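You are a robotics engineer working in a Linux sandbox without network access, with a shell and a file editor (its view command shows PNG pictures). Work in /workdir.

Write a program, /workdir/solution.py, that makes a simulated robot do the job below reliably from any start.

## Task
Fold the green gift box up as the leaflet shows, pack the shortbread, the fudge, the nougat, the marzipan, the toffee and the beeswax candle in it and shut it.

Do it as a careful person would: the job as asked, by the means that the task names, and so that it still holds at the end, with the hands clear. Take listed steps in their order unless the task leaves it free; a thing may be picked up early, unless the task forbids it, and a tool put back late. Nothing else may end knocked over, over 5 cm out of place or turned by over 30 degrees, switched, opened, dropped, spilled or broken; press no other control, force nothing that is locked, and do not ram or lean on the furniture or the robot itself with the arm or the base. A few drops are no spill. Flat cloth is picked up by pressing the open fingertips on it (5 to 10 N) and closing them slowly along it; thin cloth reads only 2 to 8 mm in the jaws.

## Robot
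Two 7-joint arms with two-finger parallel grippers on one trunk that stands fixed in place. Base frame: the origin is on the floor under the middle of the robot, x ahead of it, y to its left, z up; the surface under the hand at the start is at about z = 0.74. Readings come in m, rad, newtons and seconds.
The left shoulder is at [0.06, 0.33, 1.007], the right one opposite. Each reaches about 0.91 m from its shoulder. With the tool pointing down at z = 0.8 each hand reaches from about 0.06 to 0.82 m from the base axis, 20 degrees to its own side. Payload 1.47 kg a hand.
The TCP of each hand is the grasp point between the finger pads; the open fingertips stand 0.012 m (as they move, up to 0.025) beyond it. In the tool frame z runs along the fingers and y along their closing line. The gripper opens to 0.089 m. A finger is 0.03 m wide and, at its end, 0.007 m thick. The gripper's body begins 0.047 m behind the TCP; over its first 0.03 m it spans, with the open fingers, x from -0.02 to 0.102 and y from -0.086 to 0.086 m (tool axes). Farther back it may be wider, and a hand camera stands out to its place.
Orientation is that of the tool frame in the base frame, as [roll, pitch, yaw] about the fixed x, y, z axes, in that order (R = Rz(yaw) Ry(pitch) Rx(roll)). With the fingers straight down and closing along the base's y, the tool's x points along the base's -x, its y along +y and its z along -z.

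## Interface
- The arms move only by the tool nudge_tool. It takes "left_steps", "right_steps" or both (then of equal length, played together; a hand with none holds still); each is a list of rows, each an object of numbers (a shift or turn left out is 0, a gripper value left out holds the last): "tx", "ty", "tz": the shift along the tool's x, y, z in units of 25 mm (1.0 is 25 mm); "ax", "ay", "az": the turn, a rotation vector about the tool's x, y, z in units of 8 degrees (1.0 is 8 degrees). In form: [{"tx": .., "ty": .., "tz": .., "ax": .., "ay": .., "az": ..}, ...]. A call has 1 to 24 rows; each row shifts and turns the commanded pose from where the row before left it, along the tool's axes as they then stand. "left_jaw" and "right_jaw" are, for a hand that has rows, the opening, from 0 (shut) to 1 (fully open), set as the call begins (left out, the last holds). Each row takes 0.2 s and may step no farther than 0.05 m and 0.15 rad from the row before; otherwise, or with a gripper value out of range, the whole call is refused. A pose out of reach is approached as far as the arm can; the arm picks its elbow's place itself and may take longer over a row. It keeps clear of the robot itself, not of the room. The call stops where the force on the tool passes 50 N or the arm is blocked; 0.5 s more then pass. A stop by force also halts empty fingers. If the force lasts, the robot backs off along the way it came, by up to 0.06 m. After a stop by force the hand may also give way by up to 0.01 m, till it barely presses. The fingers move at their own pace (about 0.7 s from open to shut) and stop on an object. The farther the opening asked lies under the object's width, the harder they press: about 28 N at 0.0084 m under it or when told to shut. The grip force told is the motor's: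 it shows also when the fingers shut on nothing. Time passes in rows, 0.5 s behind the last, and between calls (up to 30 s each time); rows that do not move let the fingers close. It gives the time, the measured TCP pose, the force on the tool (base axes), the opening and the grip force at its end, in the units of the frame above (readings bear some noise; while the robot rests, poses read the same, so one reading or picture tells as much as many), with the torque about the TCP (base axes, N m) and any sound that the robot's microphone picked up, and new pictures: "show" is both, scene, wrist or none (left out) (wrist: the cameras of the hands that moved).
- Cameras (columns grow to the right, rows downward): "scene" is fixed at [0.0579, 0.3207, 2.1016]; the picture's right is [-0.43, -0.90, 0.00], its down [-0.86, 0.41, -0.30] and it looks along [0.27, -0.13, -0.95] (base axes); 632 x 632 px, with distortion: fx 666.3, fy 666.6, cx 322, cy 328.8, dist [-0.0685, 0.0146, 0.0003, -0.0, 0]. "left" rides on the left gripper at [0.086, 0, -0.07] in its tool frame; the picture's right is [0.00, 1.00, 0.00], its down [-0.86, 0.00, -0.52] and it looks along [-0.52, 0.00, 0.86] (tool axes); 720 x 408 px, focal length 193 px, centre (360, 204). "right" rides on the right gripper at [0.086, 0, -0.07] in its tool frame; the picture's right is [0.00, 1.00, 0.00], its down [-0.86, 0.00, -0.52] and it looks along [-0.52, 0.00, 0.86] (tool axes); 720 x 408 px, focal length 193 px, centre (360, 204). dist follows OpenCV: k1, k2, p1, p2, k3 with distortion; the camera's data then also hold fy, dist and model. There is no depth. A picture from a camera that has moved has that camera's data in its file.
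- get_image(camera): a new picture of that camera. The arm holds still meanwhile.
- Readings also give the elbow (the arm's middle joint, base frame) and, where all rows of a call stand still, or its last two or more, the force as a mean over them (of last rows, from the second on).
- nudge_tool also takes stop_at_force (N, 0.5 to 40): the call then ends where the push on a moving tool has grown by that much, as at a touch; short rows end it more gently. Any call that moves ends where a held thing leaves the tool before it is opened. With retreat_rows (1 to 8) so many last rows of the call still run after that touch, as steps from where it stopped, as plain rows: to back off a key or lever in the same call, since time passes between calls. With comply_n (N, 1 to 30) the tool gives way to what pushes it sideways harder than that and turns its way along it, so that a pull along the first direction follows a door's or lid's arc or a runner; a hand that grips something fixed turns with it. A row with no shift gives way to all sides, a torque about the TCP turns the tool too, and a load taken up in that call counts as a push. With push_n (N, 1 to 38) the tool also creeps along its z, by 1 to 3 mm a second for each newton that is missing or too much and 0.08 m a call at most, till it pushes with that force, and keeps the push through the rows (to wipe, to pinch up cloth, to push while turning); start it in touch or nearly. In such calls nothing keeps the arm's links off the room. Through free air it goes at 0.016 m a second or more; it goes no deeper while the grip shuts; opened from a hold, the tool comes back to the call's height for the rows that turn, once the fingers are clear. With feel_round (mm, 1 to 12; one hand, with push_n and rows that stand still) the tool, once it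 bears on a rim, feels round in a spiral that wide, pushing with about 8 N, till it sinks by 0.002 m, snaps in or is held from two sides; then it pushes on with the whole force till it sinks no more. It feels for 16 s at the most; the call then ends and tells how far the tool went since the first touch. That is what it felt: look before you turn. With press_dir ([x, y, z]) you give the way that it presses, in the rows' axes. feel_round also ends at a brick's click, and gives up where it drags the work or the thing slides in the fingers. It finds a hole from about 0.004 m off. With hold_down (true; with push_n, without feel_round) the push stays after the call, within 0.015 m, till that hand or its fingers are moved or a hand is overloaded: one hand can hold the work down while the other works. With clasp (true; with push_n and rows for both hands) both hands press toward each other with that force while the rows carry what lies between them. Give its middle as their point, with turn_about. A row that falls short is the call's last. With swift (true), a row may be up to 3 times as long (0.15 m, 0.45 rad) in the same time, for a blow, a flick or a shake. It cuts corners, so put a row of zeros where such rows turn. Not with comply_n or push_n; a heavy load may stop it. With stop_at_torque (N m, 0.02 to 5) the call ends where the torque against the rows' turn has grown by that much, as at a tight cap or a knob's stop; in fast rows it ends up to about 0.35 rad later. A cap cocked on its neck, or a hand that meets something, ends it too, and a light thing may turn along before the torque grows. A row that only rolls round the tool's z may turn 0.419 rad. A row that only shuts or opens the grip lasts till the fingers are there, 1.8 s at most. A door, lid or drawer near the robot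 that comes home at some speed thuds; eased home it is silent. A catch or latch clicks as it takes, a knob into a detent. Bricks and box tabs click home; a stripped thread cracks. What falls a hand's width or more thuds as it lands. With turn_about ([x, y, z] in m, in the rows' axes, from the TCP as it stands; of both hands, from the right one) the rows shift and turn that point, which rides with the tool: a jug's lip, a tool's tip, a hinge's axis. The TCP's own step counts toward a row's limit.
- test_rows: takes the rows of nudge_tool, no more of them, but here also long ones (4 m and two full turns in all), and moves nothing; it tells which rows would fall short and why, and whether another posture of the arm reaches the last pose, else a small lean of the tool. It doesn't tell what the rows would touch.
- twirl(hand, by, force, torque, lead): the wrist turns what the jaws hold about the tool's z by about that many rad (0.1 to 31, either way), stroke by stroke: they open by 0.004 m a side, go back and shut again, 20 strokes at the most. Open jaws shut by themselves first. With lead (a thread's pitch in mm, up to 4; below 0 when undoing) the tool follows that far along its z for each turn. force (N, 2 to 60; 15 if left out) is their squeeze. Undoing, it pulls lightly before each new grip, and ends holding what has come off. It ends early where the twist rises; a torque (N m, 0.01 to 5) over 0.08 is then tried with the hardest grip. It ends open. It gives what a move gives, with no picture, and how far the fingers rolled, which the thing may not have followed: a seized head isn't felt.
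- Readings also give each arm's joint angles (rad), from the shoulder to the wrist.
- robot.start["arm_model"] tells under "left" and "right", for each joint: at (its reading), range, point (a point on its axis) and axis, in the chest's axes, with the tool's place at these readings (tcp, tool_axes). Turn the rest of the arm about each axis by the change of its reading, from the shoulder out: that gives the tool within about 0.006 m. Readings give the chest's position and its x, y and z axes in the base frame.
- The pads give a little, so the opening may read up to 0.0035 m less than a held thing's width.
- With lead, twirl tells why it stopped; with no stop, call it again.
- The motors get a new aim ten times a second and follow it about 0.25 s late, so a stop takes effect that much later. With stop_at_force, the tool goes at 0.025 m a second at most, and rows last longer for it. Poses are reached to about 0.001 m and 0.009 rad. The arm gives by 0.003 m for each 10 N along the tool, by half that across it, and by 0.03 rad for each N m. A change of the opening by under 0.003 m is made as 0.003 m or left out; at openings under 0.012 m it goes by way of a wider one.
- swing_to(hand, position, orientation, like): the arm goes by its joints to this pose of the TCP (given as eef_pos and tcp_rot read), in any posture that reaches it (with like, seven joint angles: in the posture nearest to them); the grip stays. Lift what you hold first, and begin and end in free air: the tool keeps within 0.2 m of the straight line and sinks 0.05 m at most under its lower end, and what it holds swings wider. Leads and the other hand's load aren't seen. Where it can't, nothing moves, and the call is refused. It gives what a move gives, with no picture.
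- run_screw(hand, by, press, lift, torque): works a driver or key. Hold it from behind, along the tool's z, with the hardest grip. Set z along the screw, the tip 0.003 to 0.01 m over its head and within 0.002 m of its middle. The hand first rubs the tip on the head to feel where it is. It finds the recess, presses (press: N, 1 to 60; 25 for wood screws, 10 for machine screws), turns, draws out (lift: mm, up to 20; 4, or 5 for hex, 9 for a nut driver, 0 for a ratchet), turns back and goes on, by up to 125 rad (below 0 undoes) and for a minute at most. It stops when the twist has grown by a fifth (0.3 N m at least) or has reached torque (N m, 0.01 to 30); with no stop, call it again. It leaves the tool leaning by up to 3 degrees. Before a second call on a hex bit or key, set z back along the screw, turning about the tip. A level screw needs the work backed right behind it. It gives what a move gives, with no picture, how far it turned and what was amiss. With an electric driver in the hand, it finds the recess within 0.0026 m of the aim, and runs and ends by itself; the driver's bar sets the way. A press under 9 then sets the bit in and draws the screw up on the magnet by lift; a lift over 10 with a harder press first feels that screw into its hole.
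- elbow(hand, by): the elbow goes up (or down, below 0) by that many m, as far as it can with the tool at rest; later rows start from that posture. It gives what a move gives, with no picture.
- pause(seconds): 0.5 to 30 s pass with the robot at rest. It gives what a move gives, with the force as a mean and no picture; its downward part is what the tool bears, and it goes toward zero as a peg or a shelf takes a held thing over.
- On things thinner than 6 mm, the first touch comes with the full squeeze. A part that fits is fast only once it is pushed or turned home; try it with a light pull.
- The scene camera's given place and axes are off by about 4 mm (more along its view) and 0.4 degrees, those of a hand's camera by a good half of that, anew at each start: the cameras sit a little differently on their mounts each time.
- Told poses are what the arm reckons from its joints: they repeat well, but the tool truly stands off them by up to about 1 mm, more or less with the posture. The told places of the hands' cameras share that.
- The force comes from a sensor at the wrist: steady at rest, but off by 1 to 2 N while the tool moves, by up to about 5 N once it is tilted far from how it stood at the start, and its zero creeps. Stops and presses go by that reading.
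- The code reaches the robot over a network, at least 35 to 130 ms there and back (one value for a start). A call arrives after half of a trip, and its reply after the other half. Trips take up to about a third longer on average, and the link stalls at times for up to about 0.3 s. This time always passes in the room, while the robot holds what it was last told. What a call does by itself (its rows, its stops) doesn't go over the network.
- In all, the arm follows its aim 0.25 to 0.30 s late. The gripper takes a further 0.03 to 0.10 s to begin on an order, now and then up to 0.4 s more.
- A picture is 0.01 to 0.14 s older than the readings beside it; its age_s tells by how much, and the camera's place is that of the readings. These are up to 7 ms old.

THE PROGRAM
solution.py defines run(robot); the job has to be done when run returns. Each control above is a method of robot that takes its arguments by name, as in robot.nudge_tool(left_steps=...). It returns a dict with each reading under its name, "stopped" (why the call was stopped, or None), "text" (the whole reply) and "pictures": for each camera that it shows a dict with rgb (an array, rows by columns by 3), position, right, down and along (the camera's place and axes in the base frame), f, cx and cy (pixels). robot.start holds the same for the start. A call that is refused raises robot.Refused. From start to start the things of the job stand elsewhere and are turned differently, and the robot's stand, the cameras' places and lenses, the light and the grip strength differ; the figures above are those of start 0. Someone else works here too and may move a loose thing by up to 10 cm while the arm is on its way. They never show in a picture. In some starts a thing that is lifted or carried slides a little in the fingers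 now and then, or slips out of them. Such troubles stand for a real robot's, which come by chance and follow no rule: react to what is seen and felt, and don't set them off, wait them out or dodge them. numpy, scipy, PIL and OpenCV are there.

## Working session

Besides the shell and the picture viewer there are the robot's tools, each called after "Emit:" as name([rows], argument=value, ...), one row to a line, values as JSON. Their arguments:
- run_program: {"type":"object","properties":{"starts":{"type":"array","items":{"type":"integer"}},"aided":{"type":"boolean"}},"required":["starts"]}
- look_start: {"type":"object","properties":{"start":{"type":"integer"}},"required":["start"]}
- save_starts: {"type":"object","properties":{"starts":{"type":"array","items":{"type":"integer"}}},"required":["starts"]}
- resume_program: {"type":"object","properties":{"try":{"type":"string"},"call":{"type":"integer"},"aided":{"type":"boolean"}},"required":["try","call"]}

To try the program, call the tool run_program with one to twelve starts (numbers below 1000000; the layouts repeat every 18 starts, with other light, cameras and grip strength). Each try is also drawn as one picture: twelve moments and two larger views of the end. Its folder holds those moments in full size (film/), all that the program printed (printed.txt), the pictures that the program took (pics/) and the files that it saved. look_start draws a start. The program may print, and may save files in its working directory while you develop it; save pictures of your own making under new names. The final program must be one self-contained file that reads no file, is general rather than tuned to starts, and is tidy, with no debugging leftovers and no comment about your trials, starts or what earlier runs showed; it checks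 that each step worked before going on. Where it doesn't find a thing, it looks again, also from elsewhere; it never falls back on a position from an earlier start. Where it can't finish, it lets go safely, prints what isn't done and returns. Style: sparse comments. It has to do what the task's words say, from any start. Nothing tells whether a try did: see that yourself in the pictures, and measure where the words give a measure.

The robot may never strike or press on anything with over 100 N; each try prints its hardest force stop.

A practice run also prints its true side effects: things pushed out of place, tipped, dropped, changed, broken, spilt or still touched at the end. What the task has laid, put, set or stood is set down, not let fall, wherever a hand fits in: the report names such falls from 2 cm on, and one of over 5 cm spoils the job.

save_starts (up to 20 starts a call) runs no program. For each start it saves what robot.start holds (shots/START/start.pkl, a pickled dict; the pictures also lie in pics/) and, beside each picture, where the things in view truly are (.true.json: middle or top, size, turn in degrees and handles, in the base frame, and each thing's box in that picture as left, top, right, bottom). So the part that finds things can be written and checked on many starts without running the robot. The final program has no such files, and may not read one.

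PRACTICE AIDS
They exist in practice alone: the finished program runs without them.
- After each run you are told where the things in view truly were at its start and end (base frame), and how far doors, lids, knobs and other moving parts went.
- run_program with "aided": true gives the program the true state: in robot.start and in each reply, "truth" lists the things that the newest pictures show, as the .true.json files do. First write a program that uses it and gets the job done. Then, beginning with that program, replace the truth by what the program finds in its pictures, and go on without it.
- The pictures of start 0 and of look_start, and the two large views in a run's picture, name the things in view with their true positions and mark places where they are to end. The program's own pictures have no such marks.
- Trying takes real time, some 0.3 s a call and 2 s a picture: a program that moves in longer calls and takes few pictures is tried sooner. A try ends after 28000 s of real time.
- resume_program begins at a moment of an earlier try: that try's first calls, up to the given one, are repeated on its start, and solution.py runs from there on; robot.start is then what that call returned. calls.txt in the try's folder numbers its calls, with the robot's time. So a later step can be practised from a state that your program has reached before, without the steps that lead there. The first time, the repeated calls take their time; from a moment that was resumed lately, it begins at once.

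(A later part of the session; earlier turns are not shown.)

```bash
cd /workdir; cat b.sh; wc -l src/*; cat src/a_kin.py
```

```text
cd /workdir; cat src/a_kin.py src/b_eyes.py src/c_rig.py src/d_bench.py src/e_job.py src/z_dev.py "$@" > solution.py
  154 src/a_kin.py
  345 src/b_eyes.py
  260 src/c_rig.py
  309 src/d_bench.py
  513 src/e_job.py
  101 src/z_dev.py
 1682 total
from collections import namedtuple
from contextlib import suppress
from itertools import product

import cv2
import numpy as np
from scipy.spatial.transform import Rotation as Rot

L, R = 'left', 'right'
OTHER = {L: R, R: L}
D = np.radians
WMAX = 0.0888
GIVE = np.array([0.62, 0.84, 1.3, 1.25, 1.5, 2.3, 0.8]) * 1e-3


def V(*a):
    return np.array(a, float)


def unit(v):
    return v / np.linalg.norm(v)


def rotvec(v):
    return cv2.Rodrigues(np.asarray(v, float))[0]


def logrot(M):
    return Rot.from_matrix(M).as_rotvec()


def rot(axis, deg):
    return rotvec(unit(np.asarray(axis, float)) * D(deg))


def az(deg):
    return V(np.cos(D(deg)), np.sin(D(deg)), 0)


UP = V(0, 0, 1)


def ori(cam, lean=0, to=0):
    """Fingers down, the camera towards azimuth cam, the wrist leaning towards azimuth to."""
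    return rot(az(to + 90), lean) @ rot(UP, cam - 180) @ np.diag([-1., 1, -1])


def split(M):
    """An orientation as the lean's rotation vector and the camera's azimuth."""
    axis = np.cross(UP, -M[:, 2])
    lean = axis / (np.linalg.norm(axis) + 1e-12) * np.arccos(np.clip(-M[2, 2], -1, 1))
    x = rotvec(-lean) @ M[:, 0]
    return lean, np.degrees(np.arctan2(x[1], x[0]))


def tip_ext(w):
    return 0.055 * np.cos(np.arcsin((w / 2 - 0.009) / 0.055)) - 0.0299


TIP = V(0, 0, tip_ext(0))


def segment_gaps(a, b):
    """Gaps between two sets of capsules (start, end, radius)."""
    p, d1, q, d2 = a[0][:, None], (a[1] - a[0])[:, None], b[0][None], (b[1] - b[0])[None]
    r = p - q
    A, E, B = (d1 * d1).sum(-1) + 1e-12, (d2 * d2).sum(-1) + 1e-12, (d1 * d2).sum(-1)
    C, F = (d1 * r).sum(-1), (d2 * r).sum(-1)
    s = np.clip((B * F - C * E) / (A * E - B * B + 1e-15), 0, 1)
    t = np.clip((B * s + F) / E, 0, 1)
    s = np.clip((B * t - C) / A, 0, 1)
    return np.linalg.norm(r + s[..., None] * d1 - t[..., None] * d2, axis=-1) - a[2][:, None] - b[2][None]


class Arm:
    def __init__(self, start, hand):
        m = start['arm_model'][hand]
        C, o = np.array(start['chest axes']).T, np.array(start['chest position'])
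        self.side = 1 if hand == R else -1
        self.q0, self.lim = np.array(m['at']), np.array(m['range'])
        self.pt = np.array(m['point']) @ C.T + o
        self.ax = np.array([unit(C @ a) for a in m['axis']])
        self.K = np.array([np.cross(np.eye(3), a) for a in self.ax])
        self.KK = self.K @ self.K
        self.p0 = C @ np.array(m['tcp']) + o
        self.R0 = Rot.from_matrix(C @ np.array(m['tool_axes']).T).as_matrix()

    def fk(self, q):
        d = (q - self.q0)[:, None, None]
        turn = np.eye(3) + np.sin(d) * self.K + (1 - np.cos(d)) * self.KK
        M, t, P, A = np.eye(3), np.zeros(3), np.empty((7, 3)), np.empty((7, 3))
        for i in range(7):
            P[i], A[i] = M @ self.pt[i] + t, M @ self.ax[i]
            M = M @ turn[i]
            t = P[i] - M @ self.pt[i]
        return M @ self.p0 + t, M @ self.R0, P, A

    def ik(self, pose, q, swivel=None, rounds=30):
        q = np.array(q, float)
        for _ in range(rounds):
            p, M, P, A = self.fk(q)
            e = np.concatenate([pose[0] - p, 0.3 * cv2.Rodrigues(pose[1] @ M.T)[0][:, 0]])
            J = np.vstack([np.cross(A, p - P).T, 0.3 * A.T])
            if swivel is not None:
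                J, e = np.vstack([J, 0.3 * np.eye(7)[2]]), np.append(e, 0.3 * (swivel - q[2]))
            if e @ e < 1e-8:
                return q
            d = J.T @ np.linalg.solve(J @ J.T + 1e-4 * np.eye(len(e)), e)
            q += d * min(1, 0.4 / np.abs(d).max())
        return None

    def slack(self, q):
        """Least angle left to a joint limit or to the stretched elbow."""
        return min((q - self.lim[:, 0]).min(), (self.lim[:, 1] - q).min(), q[3] - 0.62)

    def solve(self, pose, q=None):
        """Joint angles for a pose: with the elbow up, or else as reached from q."""
        d = pose[0] - 0.2 * pose[1][:, 2] - self.pt[1]
        if q is None:
            bearing = np.arctan2(d[1], d[0])
            q = self.ik(pose, [self.side * bearing, 0.3, 0, 1.8, 0, 1.0, self.side * (bearing - D(split(pose[1])[1]))], 0)
        else:
            q = self.ik(pose, q + self.side * np.eye(7)[6] * D(split(self.fk(q)[1])[1] - split(pose[1])[1]))
        if q is not None:
            q[6] = (q[6] + np.pi) % (2 * np.pi) - np.pi
        return q

    def give(self, q, force, torque):
        p, M, P, A = self.fk(q)
        J, z = np.vstack([np.cross(A, p - P).T, A.T]), M[:, 2]
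        d = J @ (GIVE * (J.T @ np.r_[force, torque]))
        return d[:3] + 0.00017 * force + 0.00011 * z * (z @ force), d[3:] + 0.029 * torque

    def capsules(self, q, w):
        p, M, P, A = self.fk(q)
        sh, el, wr, fl, z = P[1], P[3], P[5], P[6], M[:, 2]
        up, fore, s2, s4, s6 = (self.side * A[i] for i in (2, 4, 1, 3, 5))
        C = [(sh - 0.25 * UP, sh, 0.06), (sh, sh + 0.075 * s2, 0.057),
             (sh + 0.07 * s2, sh + 0.07 * s2 + 0.13 * up, 0.055), (sh + 0.14 * up, el, 0.06),
             (el - 0.07 * s4, el + 0.01 * s4, 0.055), (el - 0.07 * s4, wr - 0.24 * fore - 0.05 * s4, 0.052),
             (wr - 0.3 * fore, wr - 0.15 * fore, 0.048), (wr - 0.15 * fore, wr - 0.08 * fore - 0.05 * s6, 0.04),
             (wr - 0.08 * fore - 0.05 * s6, wr - 0.055 * s6, 0.037), (wr - 0.055 * s6, wr + 0.005 * s6, 0.045),
             (wr, fl - 0.097 * z, 0.046), (fl - 0.105 * z, fl - 0.01 * z, 0.043)]
        e = tip_ext(w)
        T = [((0.035, 0, -0.125), (0.09, 0, -0.075), 0.011), ((0.09, 0, -0.072), (0.09, 0, -0.072), 0.021),
             ((-0.033, 0, -0.115), (-0.033, 0, -0.09), 0.024)]
        for s in (-1, 1):
            knuckle = (0, s * (0.042 + 0.37 * w), -0.047 - 0.1 * w)
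            T += [((0, s * 0.018, -0.125), (0, s * 0.028, -0.077), 0.034), ((0, s * 0.035, -0.075), knuckle, 0.013),
                  (knuckle, (0, s * (w / 2 + 0.008), e - 0.045), 0.013)]
            T += [((x, s * (w / 2 + 0.005), e - 0.045), (x, s * (w / 2 + 0.003), e - 0.006), 0.006) for x in (-0.009, 0.009)]
        a, b, r = (np.array(x) for x in zip(*C))
        ta, tb, tr = (np.array(x) for x in zip(*T))
        return np.vstack([a, p + ta @ M.T]), np.vstack([b, p + tb @ M.T]), np.r_[r, tr]
```

```bash
cd /workdir; cat src/c_rig.py
```

```text
class Failed(Exception):
    """The job cannot be finished."""


class Stopped(Failed):
    """A step was broken off and may be tried again."""


def lowest(M, w=0):
    """The fingertip corner (tool frame) that lies lowest with the tool turned by M."""
    return V(-0.015 * np.clip(M[2, 0] * 20, -1, 1), -(w / 2 + 0.007) * np.clip(M[2, 1] * 20, -1, 1), tip_ext(w))


def raised(pose, dz):
    return pose[0] + dz * UP, pose[1]


def beside_gripper(pose, w, P):
    """How far points lie outside the gripper and its camera."""
    q = (P - pose[0]) @ pose[1]
    behind = tip_ext(w) - q[:, 2]
    thick = np.interp(behind, (0.03, 0.045, 0.075, 0.1), (0.015, 0.02, 0.02, 0.036))
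    wide = w / 2 + np.interp(behind, (0, 0.03, 0.045, 0.07), (0.007, 0.01, 0.021, 0.055 - 0.13 * w))
    camera = np.linalg.norm(q - (0.09, 0, -0.072), axis=1) - 0.023
    return np.minimum(camera, np.max([np.abs(q[:, 0]) - thick, np.abs(q[:, 1]) - wide, -behind], 0))


class Hands:
    """Moves both arms through poses (position, rotation matrix) and finds free ways for them."""

    def __init__(self, robot):
        self.robot, self.last = robot, robot.start
        self.arm = {h: Arm(robot.start, h) for h in (L, R)}
        self.cmd = {h: self.pose(h) for h in (L, R)}
        self.jaw = {h: self.width(h) for h in (L, R)}
        self.zero = {h: np.zeros(6) for h in (L, R)}
        self.fence = self.slopes = self.obstacles = self.yielding = self.carrying = None

    def pose(self, h):
        return np.array(self.last[h + '_eef_pos']), Rot.from_euler('xyz', self.last[h + '_tcp_rot']).as_matrix()

    def joints(self, h):
        return np.array(self.last[h + '_joint angles'])

    def width(self, h):
        return self.last[h + '_gripper_width']

    def wrench(self, h):
        return np.r_[self.last[h + '_ft_force'], self.last[h + '_torque']] - self.zero[h]

    def tare(self, h):
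        self.zero[h] = self.zero[h] + self.wrench(h)

    def call(self, control, **args):
        self.last = getattr(self.robot, control)(**args)
        trace(self, control, args)  # DEV
        return self.last

    def wait(self, seconds):
        self.call('pause', seconds=seconds)

    def sync(self, h):
        """Work the commanded pose out from the measured one and the load."""
        p, M = self.pose(h)
        w = self.wrench(h)
        d, r = self.arm[h].give(self.joints(h), w[:3], w[3:])
        self.cmd[h] = p - d, rotvec(-r) @ M

    def loaded(self, h, pose, force, point):
        """The command that holds the tool at pose while force acts on that point of it."""
        q = self.arm[h].ik(pose, self.joints(h))
        d, r = self.arm[h].give(self.joints(h) if q is None else q, force, np.cross(pose[1] @ point, force))
        return pose[0] - d, rotvec(-r) @ pose[1]

    def move(self, paths, step=0.04, jaw=None, **mode):
        """Lead the hands through lists of poses. Tells whether a touch that was felt for, or a lost load, ended the move."""
        seq, jaw = {h: [self.cmd[h]] for h in paths}, jaw or {}
        for i in range(max(map(len, paths.values()))):
            legs = {h: (seq[h][-1], P[min(i, len(P) - 1)]) for h, P in paths.items()}
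            turns = {h: logrot(a[1].T @ b[1]) for h, (a, b) in legs.items()}
            n = int(np.ceil(max(max(np.linalg.norm(b[0] - a[0]) / step, np.linalg.norm(turns[h]) / 0.148, 1e-3)
                                for h, (a, b) in legs.items()) - 1e-6))
            for h, (a, b) in legs.items():
                seq[h] += [(a[0] + (b[0] - a[0]) * k / n, a[1] @ rotvec(turns[h] * k / n)) for k in range(1, n + 1)]
        for h, S in seq.items():
            Q, state, total = self.follow(h, S, self.joints(h))[0], self.state(), len(S) - 1
            if Q and self.gap(h, Q, jaw.get(h, self.jaw[h]), state) < min(0, self.gap(h, Q[:1], self.jaw[h], state) - 0.002):
                raise Stopped('the arms would meet')
        for first in range(0, total, 24):
            end, args = min(total, first + 24), dict(mode)
            for h, S in seq.items():
                rows = [np.r_[a[1].T @ (b[0] - a[0]) / 0.025, logrot(a[1].T @ b[1]) / D(8)]
                        for a, b in zip(S[first:end], S[first + 1:end + 1])]
                args[h + '_steps'] = [dict(zip(('tx', 'ty', 'tz', 'ax', 'ay', 'az'), map(float, r))) for r in rows]
                if h in jaw:
                    self.jaw[h] = jaw[h]
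                    args[h + '_jaw'] = float(np.clip(jaw[h] / WMAX, 0, 1))
                self.cmd[h] = S[end]
            stopped, meant = self.call('nudge_tool', **args)['stopped'], dict(self.cmd)
            stopped = stopped or 'out of reach' * ('out of reach' in self.last['text'])
            for h in (L, R):
                if stopped or ('push_n' in mode and h in seq):
                    self.sync(h)
            if 'left the tool' in stopped and not self.carrying:
                # Card that lay between the fingers counts as a held thing.
                here = np.argmin([sum(np.linalg.norm(S[k][0] - self.cmd[h][0]) for h, S in seq.items()) for k in range(first, end)])
                return self.move({h: seq[h][first + here + 1:] if h in seq else [meant[h]] for h in (L, R)}, min(1.1 * step, 0.049), jaw)
            if 'left the tool' in stopped or (stopped and 'stop_at_force' in mode):
                return True
            if stopped:
                raise Stopped(stopped)
        return False

    def grip(self, h, w):
        self.move({h: [self.cmd[h]] * 3}, jaw={h: w})

    def shifted(self, h, d):
        return self.cmd[h][0] + d, self.cmd[h][1]

    def swing(self, h, pose):
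        try:
            self.call('swing_to', hand=h, position=pose[0].tolist(), like=self.arm[h].solve(pose).tolist(),
                      orientation=Rot.from_matrix(pose[1]).as_euler('xyz').tolist())
        except self.robot.Refused:
            return False
        self.cmd[h] = self.pose(h) if self.last['stopped'] else pose
        return not self.last['stopped']

    def straighten(self, h):
        """Bring an elbow that has drifted back up, if there is room for that."""
        q, goal, w = self.joints(h), self.arm[h].solve(self.cmd[h]), self.jaw[h]
        if not -0.3 < q[2] < 1 and goal is not None and self.arm[h].slack(goal) > 0.1:
            Q = np.linspace(q, goal, 9)
            body = self.body(h, Q, w)
            if self.room(body, fingers=True) > 1 and self.gap(h, Q, w, self.state()) > 0.02 and body[1][:, 2].min() > TABLE + 0.07:
                note('straighten', h, q.round(2))  # DEV
                self.swing(h, self.cmd[h])

    def state(self):
        return {h: (self.joints(h), self.cmd[h], self.jaw[h]) for h in (L, R)}

    def follow(self, h, poses, q):
        """The joint angles along a list of poses, and how safely the arm gets through them (1: well)."""
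        arm, Q = self.arm[h], []
        for pose in poses:
            q = arm.ik(pose, q)
            if q is None:
                return None, -9
            Q.append(q)
        return Q, min(min(arm.slack(q) / 0.12, (abs(q[5]) - 0.05) / 0.2) for q in Q)

    def body(self, h, Q, w):
        return tuple(np.concatenate(x) for x in zip(*(self.arm[h].capsules(q, w) for q in Q)))

    def gap(self, h, Q, w, state):
        q, _, wide = state[OTHER[h]]
        return segment_gaps(self.body(h, Q, w), self.body(OTHER[h], [q], wide)).min()

    def room(self, body, fingers=False, folding=False):
        """How clear (1: well) an arm stays of the leaning stands behind the fence, and of the work that it isn't folding."""
        P, r = np.vstack([body[0], body[1], (body[0] + body[1]) / 2]), np.tile(body[2], 3)
        high, slope = P[:, 2] - TABLE, np.interp(P[:, 1] - r, self.fence[:, 1], self.slopes)
        before = (self.back(P[:, 1]) + slope * np.minimum(high, STAND) - P[:, 0]) / np.hypot(1, slope)
        before = np.where(high > STAND, np.hypot(np.maximum(before, 0), high - STAND), before)
        low = ((body[2] > 0.02) | fingers) & (np.minimum(body[0], body[1])[:, 2] - body[2] < self.obstacles[0][:, 2].max() + 0.03)
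        work = (segment_gaps([x[low] for x in body], self.obstacles) + folding * self.yielding).min(initial=1)
        return min((before - r).min() + 0.002, work) / 0.008

    def back(self, y):
        return np.interp(y, self.fence[:, 1], self.fence[:, 0])

    def glance(self, h, poses, w, **how):
        """A quick rating of some poses by themselves, and the room that the arm takes up in them."""
        q = self.arm[h].solve(poses[0], self.joints(h))
        Q, score = (None, -9) if q is None else self.follow(h, poses, q)
        if score <= 0:
            return score, None
        body = self.body(h, Q, w)
        return min(score, self.room(body, **how), 1), body

    def rate(self, h, poses, w, state, beat=0, **how):
        """How safe a path is (1: well clear of everything), and the state after it."""
        Q, score = self.follow(h, poses, state[h][0])
        if score <= beat:
            return score, None
        score = min(score, 1, self.gap(h, Q, w, state) / 0.022, self.room(self.body(h, Q, w), **how))
        return score, {**state, h: (Q[-1], poses[-1], w)}

    def legs(self, start, goal, floor):
        """The straight ways between two poses, turning either way round, with the fingertips above floor and a load level."""
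        (la, ca), (lb, cb) = split(start[1]), split(goal[1])
        a, b = (np.maximum(p + M @ TIP, V(-9, -9, TABLE + floor)) for p, M in (start, goal))
        short = (cb - ca + 180) % 360 - 180
        for turn in (short, short - np.copysign(360, short)):
            n = int(np.ceil(max(np.linalg.norm(b - a) / 0.04, np.hypot(D(turn), np.linalg.norm(lb - la)) / 0.142, 1)))
            spin, poses = turn if self.carrying else 0, []
            for t in np.linspace(0, 1, n + 1):
                M = rotvec(rot(UP, t * spin) @ ((1 - t) * la + t * rot(UP, -spin) @ lb)) @ ori(ca + t * turn)
                poses.append((a + t * (b - a) - M @ TIP, M))
            yield poses

    def park(self, h):
        return V(0.36, 0.53 if h == L else -0.25, 0.95), ori(70 if h == L else -40)

    def route(self, h, goal, w, state):
        """The best free way to a pose: its score, its poses and the state after it."""
        start = state[h][1]
        mid = (start[0] + goal[0]) / 2
        away = V(-0.04, 0.08 if h == L else -0.08, 0.03)
        vias = [(mid + d, M) for d in (away, 2 * away, V(0.06, away[1], 0.06)) for M in (goal[1], start[1])]
        best, clear = (0, None, None), max(0.085, self.obstacles[0][:, 2].max() - TABLE + 0.025)
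        for via, floor in product([None] + vias + [self.park(h)], (0.072, clear) if self.carrying else (clear, 0.075)):
            if via is None:
                ways = self.legs(start, goal, floor)
            else:
                ways = (a + b for a in self.legs(start, via, floor) for b in self.legs(via, goal, floor))
            for way in ways:
                score, after = self.rate(h, way[1:] + [goal], w, state, best[0], fingers=floor < clear)
                if score > best[0] + 0.05:
                    best = score, way + [goal], after
                if best[0] >= 0.7:
                    return best
        return best

    def plan(self, goals, lifting=None, stay=None):
        """Free ways for a list of (hand, pose, jaw), in either order. Unless it is to stay, a hand may first make way."""
        other = OTHER[goals[0][0]]
        orders = [goals, goals[::-1]][:len(goals)] + [[(other, self.park(other), self.jaw[other])] + goals] * (other != stay)
        best, now = (0, None, None), self.state()
        if lifting:
            pose = raised(self.pose(lifting), 0.06)
            now[lifting] = self.arm[lifting].ik(pose, now[lifting][0]), pose, 0
        for order in orders:
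            state, total, moves = now, 1, []
            for h, goal, w in order:
                score, way, state = self.route(h, goal, w, state)
                total = min(total, score)
                moves.append((h, way, w))
                if total <= best[0]:
                    break
            if total > best[0] + 0.05:
                best = total, moves, state
            if best[0] >= 0.7:
                break
        return best

    def travel(self, moves):
        """Go along planned ways. Returns False if a carried thing was lost."""
        for h, way, w in moves:
            if self.move({h: way + way[-1:]}, step=0.045, jaw={h: w}):
                return False
            (p, M), goal = self.pose(h), way[-1]
            if np.linalg.norm(p - goal[0]) > 0.002 or np.linalg.norm(logrot(M @ goal[1].T)) > 0.015:
                note('resync', np.round((p - goal[0]) * 1000, 1), np.round(logrot(M @ goal[1].T), 3))  # DEV
                self.cmd[h] = p, M
                self.move({h: [goal] * 2})
            self.tare(h)
        return True
```

```bash
cd /workdir; cat src/d_bench.py
```

```text
Way = namedtuple('Way', 'hand jaw keys detail cost')
# To slide the box: where a wall is pinched, the azimuth along that wall, and the x, y and yaw that suit both arms best.
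MOORINGS = {'front wall': (V(0, -0.0735, 0.028), 0, V(0.47, 0.02, 8)), 'near side': (V(-HALF_U, 0, 0.028), 270, V(0.47, 0.14, 8))}
SPRUNG = {'front wall': 52, 'wall top': 47, 'inner wall': 70}


class Bench:
    """Keeps track of the box and the things, and brings the hands to their work."""

    def __init__(self, robot):
        self.robot, self.g, self.eyes = robot, Hands(robot), Eyes(robot.start)
        self.box, self.things, self.held, self.last_seen = self.eyes.box, {}, None, None
        self.doing, self.creases = 'finding the box', ['near side']
        self.moored, self.locked = {}, False

    @property
    def centre(self):
        return V(*self.box.state[:2], TABLE)

    @property
    def axes(self):
        return rot(UP, self.box.state[2])

    def P(self, p, M, point=TIP):
        """The TCP pose that puts a point of the tool at p; p and M are in the box's frame."""
        M = self.axes @ M
        return self.centre + self.axes @ np.asarray(p, float) - M @ point, M

    def local(self, p):
        return (p - self.centre) @ self.axes

    def at(self, h, point=TIP):
        p, M = self.g.pose(h)
        return self.local(p + M @ point)

    def force(self, h):
        return self.g.wrench(h)[:3] @ self.axes

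    def pictures(self, hands=(L, R)):
        return [view for h in hands for view in self.eyes.views(self.robot.get_image(camera=h))]

    def take_stock(self):
        """Tell the planner what stands on the table."""
        rim, things = self.box.outline(), [t.middle for t in self.things.values()]
        high = np.r_[0, np.flatnonzero(rim[:, 2] > TABLE + 0.01)[::2]]
        points = np.vstack([rim[high]] + things)
        self.g.obstacles = points, points, np.repeat((0.002, 0.028), (len(high), len(things)))
        self.g.yielding = np.r_[self.box.hangs_on(self.creases[0])[high], np.zeros(len(things))]
        for h in (L, R):
            self.g.straighten(h)

    def go(self, ways, stay=None):
        """Choose the best of some ways to do a thing and take the hand to its first pose."""
        g, best = self.g, (-9, None, None, 0)
        self.take_stock()
        hopes = [(g.glance(way.hand, way.keys, way.jaw)[0], way) for way in ways]
        for hope, way in sorted(((s - way.cost, way) for s, way in hopes if s > 0.1), key=lambda x: -x[0])[:25]:
            if hope < best[0] + 0.1:
                break
            score, moves, state = g.plan([(way.hand, way.keys[0], way.jaw)], stay=stay)
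            if score > 0:
                score = min(score, g.rate(way.hand, way.keys, way.jaw, state)[0])
            if score > 0.1 and score - way.cost > best[0]:
                best = score - way.cost, way, moves, score
        if best[1] is None:
            raise Stopped('there is no free way for a hand')
        note(f'arrange {best[1].hand} score {best[3]:.2f} cost {best[1].cost:.2f} 0 moves {len(best[2])} {np.round(split(self.axes.T @ best[1].keys[0][1])[1])}')  # DEV
        return best[1] if g.travel(best[2]) else None

    def look_down(self, h, place, height, turn=0):
        """Take a hand to where its camera overlooks a place."""
        cams = [(90 if h == L else 270) + turn + t for t in (0, 30, -30, 60, -60)]
        shifts = [V(x, y, 0) for x in (0, 0.06, -0.06, -0.12) for y in (0, 0.08, -0.08)]
        self.go([Way(h, WMAX, [(V(*place[:2], TABLE + height) + 0.04 * az(cam) + d, ori(cam))], None, 0.04 * i + 3 * np.linalg.norm(d))
                 for i, cam in enumerate(cams) for d in shifts])

    def survey(self):
        """Find the blank, learn how the hand cameras sit, and map the table around it."""
        g, eyes, box = self.g, self.eyes, self.box
        first, waiting = eyes.views(self.robot.start), [L, R]
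        g.move({h: [(np.maximum(p, V(-9, -9, 1.07)), M)] for h, (p, M) in g.cmd.items()})
        for h, y in ((L, 0.32), (R, -0.22), (L, 0.36), (R, -0.26)):
            if h in waiting and g.swing(h, (V(0.46, y, 1.07), ori(90 if h == L else 285))):
                waiting.remove(h)
        if waiting:
            raise Failed('the arms cannot take up their posture')
        views = self.pictures()
        box.state[:3] = 0.47, 0.17, 0
        box.state = eyes.fit(eyes.search(views + first, 0.27, 60), views, box.spread(0))
        self.find_things(THINGS, views[1:])
        g.fence = eyes.back_line(views + first, self.things)
        # The leaflet behind the blank leans well back; what stands beside it may be nearly upright.
        g.slopes = np.interp(g.fence[:, 1] - (self.centre + self.axes @ V(0, 0.066, 0))[1], (-0.13, -0.11), (0.14, 0.5))
        for _ in range(3):
            views = []
            for turn, height in ((45, 0.2), (-35, 0.16)):
                self.look_down(L, self.centre + self.axes @ V(0, 0.13, 0), height, turn)
                self.look_down(R, self.centre + self.axes @ V(0, -0.09, 0), height, -turn)
                views += self.pictures()
                self.find_things(THINGS.keys() - self.things.keys(), views[-1:])
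            box.state = eyes.fit(eyes.search(views[2:], 0.15, 30), views, box.spread(0), calibrate=True)
            self.last_seen = box.state.copy()
            self.seen('survey', views)  # DEV
            if all(eyes.fits(box.state, [view]) for view in views):
                return
        raise Failed('the flat box is not found')

    def find_things(self, names, views):
        for name in names:
            thing = self.eyes.find(name, views, self.centre - V(0, 0.24, 0), 0.36)
            self.spotted(name, views, thing)  # DEV
            if thing.score > 0.6:
                self.things[name] = thing

    def update(self, state):
        """Take the box to be in a new state; what is packed goes with it."""
        turn, inside = state[2] - self.box.state[2], {name: self.local(t.middle) for name, t in self.things.items() if self.packed(name)}
        self.box.state = state
        for name, p in inside.items():
            self.things[name] = self.things[name]._replace(middle=self.centre + self.axes @ p, yaw=self.things[name].yaw + turn)

    def see(self, *folded):
        """Look where the box is and how its creases stand; those named may be at any angle. Tells whether it has moved."""
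        eyes, box = self.eyes, self.box
        for turn in (0, 40, -40, 80):
            views = self.pictures()
            state = eyes.track(box.state, views, folded)
            if not eyes.fits(state, views, 3.5):
                rocked, halves = box.state.copy(), [box.slot('base'), box.slot('back wall')]
                rocked[halves] = rocked[halves[::-1]]
                guesses = eyes.search(views, 0.14, 35), rocked, self.last_seen, np.r_[state[:3], self.last_seen[3:]]
                state = max([state] + [eyes.track(guess, views, folded) for guess in guesses], key=lambda s: eyes.score(s, views) + 8 * (s is state))
            if self.locked:
                sprung = state.copy()
                sprung[[box.slot(name) for name in SPRUNG]] = list(SPRUNG.values())
                state = max(state, eyes.track(sprung, views, ()), key=lambda s: eyes.score(s, views) + 16 * (s is state))
            self.seen(folded, views, state)  # DEV
            if eyes.fits(state, views):
                moved = (np.abs(state - box.state)[:3] > (0.012, 0.012, 4)).any()
                self.update(state)
                self.last_seen = state.copy()
                if moved:
                    self.let_go()
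                return moved
            folded = box.names
            self.let_go()
            for h, v in ((L, 0.13), (R, -0.1)):
                if h != self.g.carrying:
                    self.look_down(h, self.centre + V(0, v, 0), 0.24, turn)
        raise Failed('the box is not recognised')

    def stance(self, spot, M):
        pose = self.P(spot, M, lowest(M))
        return [raised(pose, 0.06), pose]

    def stances(self, spots):
        turns = ((0, 0), (0, -35), (0, 35), (60, -35), (-60, 35), (60, 0), (-60, 0), (90, -70), (-90, 70))
        return {h: [((*spot, CARD), ori(to + cam, lean, to + off)) for lean in (25, 33) for cam, off in turns for spot in spots[h]]
                for h, to in ((L, 90), (R, 270)) if h in spots}

    def pair(self, ways, stances):
        """The best pair of a way to work and a stance for the other hand, with the moves that lead there."""
        g, rated, pairs = self.g, {}, []
        self.take_stock()
        for h in {OTHER[way.hand] for way in ways}:
            options = [(s, 0.15 + 0.002 * i) for i, s in enumerate(stances[h])]
            if self.held and self.held[0] == h and any(self.held[1] == s[0] for s in stances[h]):
                options.append((self.held[1:], 0))
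            rated[h] = [(s, cost) + g.glance(h, self.stance(*s)[1:], 0) for s, cost in options]
        for way in ways:
            score, body = g.glance(way.hand, way.keys, way.jaw, folding=True)
            mine = [(min(score, steady, segment_gaps(body, other).min() / 0.025), cost, s)
                    for s, cost, steady, other in rated[OTHER[way.hand]] if min(score, steady) > 0.1]
            pairs += sorted(((hope - cost - way.cost, cost, way, s) for hope, cost, s in mine if hope > 0), key=lambda x: -x[0])[:5]
        best = -9, None
        for hope, cost, way, s in sorted(pairs, key=lambda x: -x[0])[:30]:
            if hope < best[0] + 0.1:
                break
            holder, stance = OTHER[way.hand], self.stance(*s)
            work = [(holder, stance, 0)] * (cost > 0) + [(way.hand, way.keys, way.jaw)]
            score, moves, state = g.plan([(h, poses[0], w) for h, poses, w in work],
                                         self.held[0] if cost and self.held else None, None if cost else holder)
            for h, poses, w in work:
                if score > 0:
                    more, state = g.rate(h, poses, w, state, folding=h != holder)
                    score = min(score, more)
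            if score > 0.15 and score - cost - way.cost > best[0]:
                best = score - cost - way.cost, way, s, cost > 0, moves
                kept = score, cost  # DEV
        if best[1] is None:
            raise Stopped('the arms cannot reach this fold')
        note(f'arrange {best[1].hand} score {kept[0]:.2f} cost {best[1].cost:.2f} {kept[1]:.2f} moves {len(best[4])} hold {best[2][0]} {np.round(split(best[2][1])[1])} {np.round(np.degrees(split(best[2][1])[0]))}')  # DEV
        return best[1:]

    def arrange(self, ways, stances, force=23):
        """Take one hand to its work and hold the box down with the other."""
        way, stance, anew, moves = self.pair(ways, stances)
        if anew:
            self.let_go()
        self.g.travel(moves)
        self.confirm()
        self.hold(OTHER[way.hand], *stance, force)
        if anew:
            self.confirm()
        return way

    def confirm(self):
        if self.see() or self.sprung():
            raise Stopped('the box has moved or sprung open')

    def sprung(self):
        return self.locked and self.box['front wall'] < 70

    def hold(self, h, spot, M, force):
        g, pose = self.g, self.stance(spot, M)[1]
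        # An arm that gives by much more than this counts as blocked.
        force = min(force, 0.033 / np.linalg.norm(g.loaded(h, pose, UP, lowest(M))[0] - pose[0]))
        if not self.held:
            g.move({h: [raised(pose, 0.04), raised(pose, 0.006)]})
            g.tare(h)
            g.move({h: [pose, g.loaded(h, pose, force * UP, lowest(M))]}, step=0.005)
        self.held = h, spot, M
        for _ in range(3):
            self.rep(h, 'hold', lowest(M))  # DEV
            lack = force - g.wrench(h)[2]
            if abs(lack) < 4:
                return
            g.move({h: [g.loaded(h, g.cmd[h], lack * UP, lowest(M))]}, step=0.005)
        raise Stopped('the box cannot be held down')

    def let_go(self):
        if self.held:
            h, self.held = self.held[0], None
            pose = self.g.pose(h)
            self.g.move({h: [pose, raised(pose, 0.004), raised(pose, 0.06)]})

    def holds(self, h, force=2.5):
        return self.g.last[h + '_finger_force'] > force and self.g.width(h) > 0.012

    def back_off(self):
        """Set down what is carried, open the fingers and lift both hands off the work."""
        g, h = self.g, self.g.carrying
        if h and self.holds(h):
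            g.move({h: [g.shifted(h, (0.007 - self.at(h)[2]) * UP)]}, step=0.01, stop_at_force=5)
        g.carrying = self.held = None
        for h in (R, L):
            pose, w = g.pose(h), g.width(h)
            p, M = raised(pose, np.clip(0.13 - self.at(h)[2], 0.01, 0.1))
            g.move({h: [pose] * 3 + [(p, M), (0.9 * p + 0.1 * g.park(h)[0], M)]}, step=0.015, jaw={h: np.clip(w + 0.015, 0.04, WMAX) * (w > 0.002)})

    def berth(self, wish):
        """The place (x, y, yaw) nearest to wish that the box can be slid to with room to work around it."""
        start, rim = self.box.state[:3], self.local(self.box.outline()[::2])

        def gaps(place):
            P = rim @ rot(UP, place[2]).T + V(*place[:2], TABLE)
            things = [t.beside(P).min() for name, t in self.things.items() if not self.packed(name)]
            return V(min(things, default=1), (self.g.back(P[:, 1]) - P[:, 0]).min())

        def cost(place):
            lack = np.maximum(0, (0.024, 0.05) - gaps(place)) / 0.012
            return (((place - wish) / (0.1, 0.1, 15)) ** 2).sum() + lack @ lack + np.abs(place - start) @ (4, 4, 0.02)

        depth, least = max(0.262, self.g.back(start[1]) - start[0]), np.minimum(gaps(start) - 0.001, 0.006)
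        places = [start + (x, y, yaw) for x in np.linspace(-0.08, 0.08, 17) for y in np.linspace(-0.135, 0.06, 14) for yaw in range(-24, 25, 4)]
        for place in sorted((p for p in places if self.g.back(start[1]) - p[0] <= depth + 1e-6), key=cost):
            if all((gaps(start + t * (place - start)) >= least).all() for t in (0.2, 0.4, 0.6, 0.8, 1)):
                return place

    def packed(self, name):
        return name in self.things and (np.abs(self.local(self.things[name].middle)[:2]) < (0.08, 0.055)).all()

    def moor(self):
        """Bring the box to a good place to work at, unless it still lies where it was last brought to."""
        box = self.box
        wall = next((name for name in MOORINGS if box[name] > 74 and box['base'] + box['lid'] < 12), None)
        if wall and (np.abs(box.state[:3] - self.moored.get(wall, np.inf)) > (0.03, 0.04, 10)).any():
            try:
                self.slide(*MOORINGS[wall])
            finally:
                self.moored = {wall: box.state[:3].copy()}

    def slide(self, p, along, wish):
        """Pinch an upright wall at p and slide the box over the table towards the place wished for."""
        g, shift = self.g, self.berth(wish) - self.box.state[:3]
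        note('berth', self.box.state[:3], shift)  # DEV
        if (np.abs(shift) < (0.008, 0.02, 5)).all():
            return

        def poses(M, part):
            turns = [(t * V(*shift[:2], 0), rot(UP, t * shift[2])) for t in np.linspace(0, part, 5)]
            return [self.P(d @ self.axes + turn @ p, turn @ M) for d, turn in turns]

        self.let_go()
        turns = [(ori(cam, lean, to), lean / 100) for cam in (along, along + 180) for lean, to in ((0, 0), (12, along), (12, along + 180))]
        way = self.go([Way(h, 0.04, [raised(poses(M, part)[0], 0.045)] + poses(M, part), (M, part), cost + 0.8 * (1 - part) + 0.1 * (h == L))
                       for h in (L, R) for M, cost in turns for part in (1, 0.5)])
        self.confirm()
        h, path = way.hand, poses(*way.detail)
        g.move({h: [raised(path[0], 0.035), path[0]]}, step=0.02)
        g.grip(h, 0)
        self.rep(h, 'pinch')  # DEV
        g.move({h: path[1:]}, step=0.012)
        g.grip(h, 0.04)
        g.move({h: [raised(path[-1], 0.06)]})
        self.update(np.r_[self.box.state[:3] + way.detail[1] * shift, self.box.state[3:]])
        self.confirm()
```

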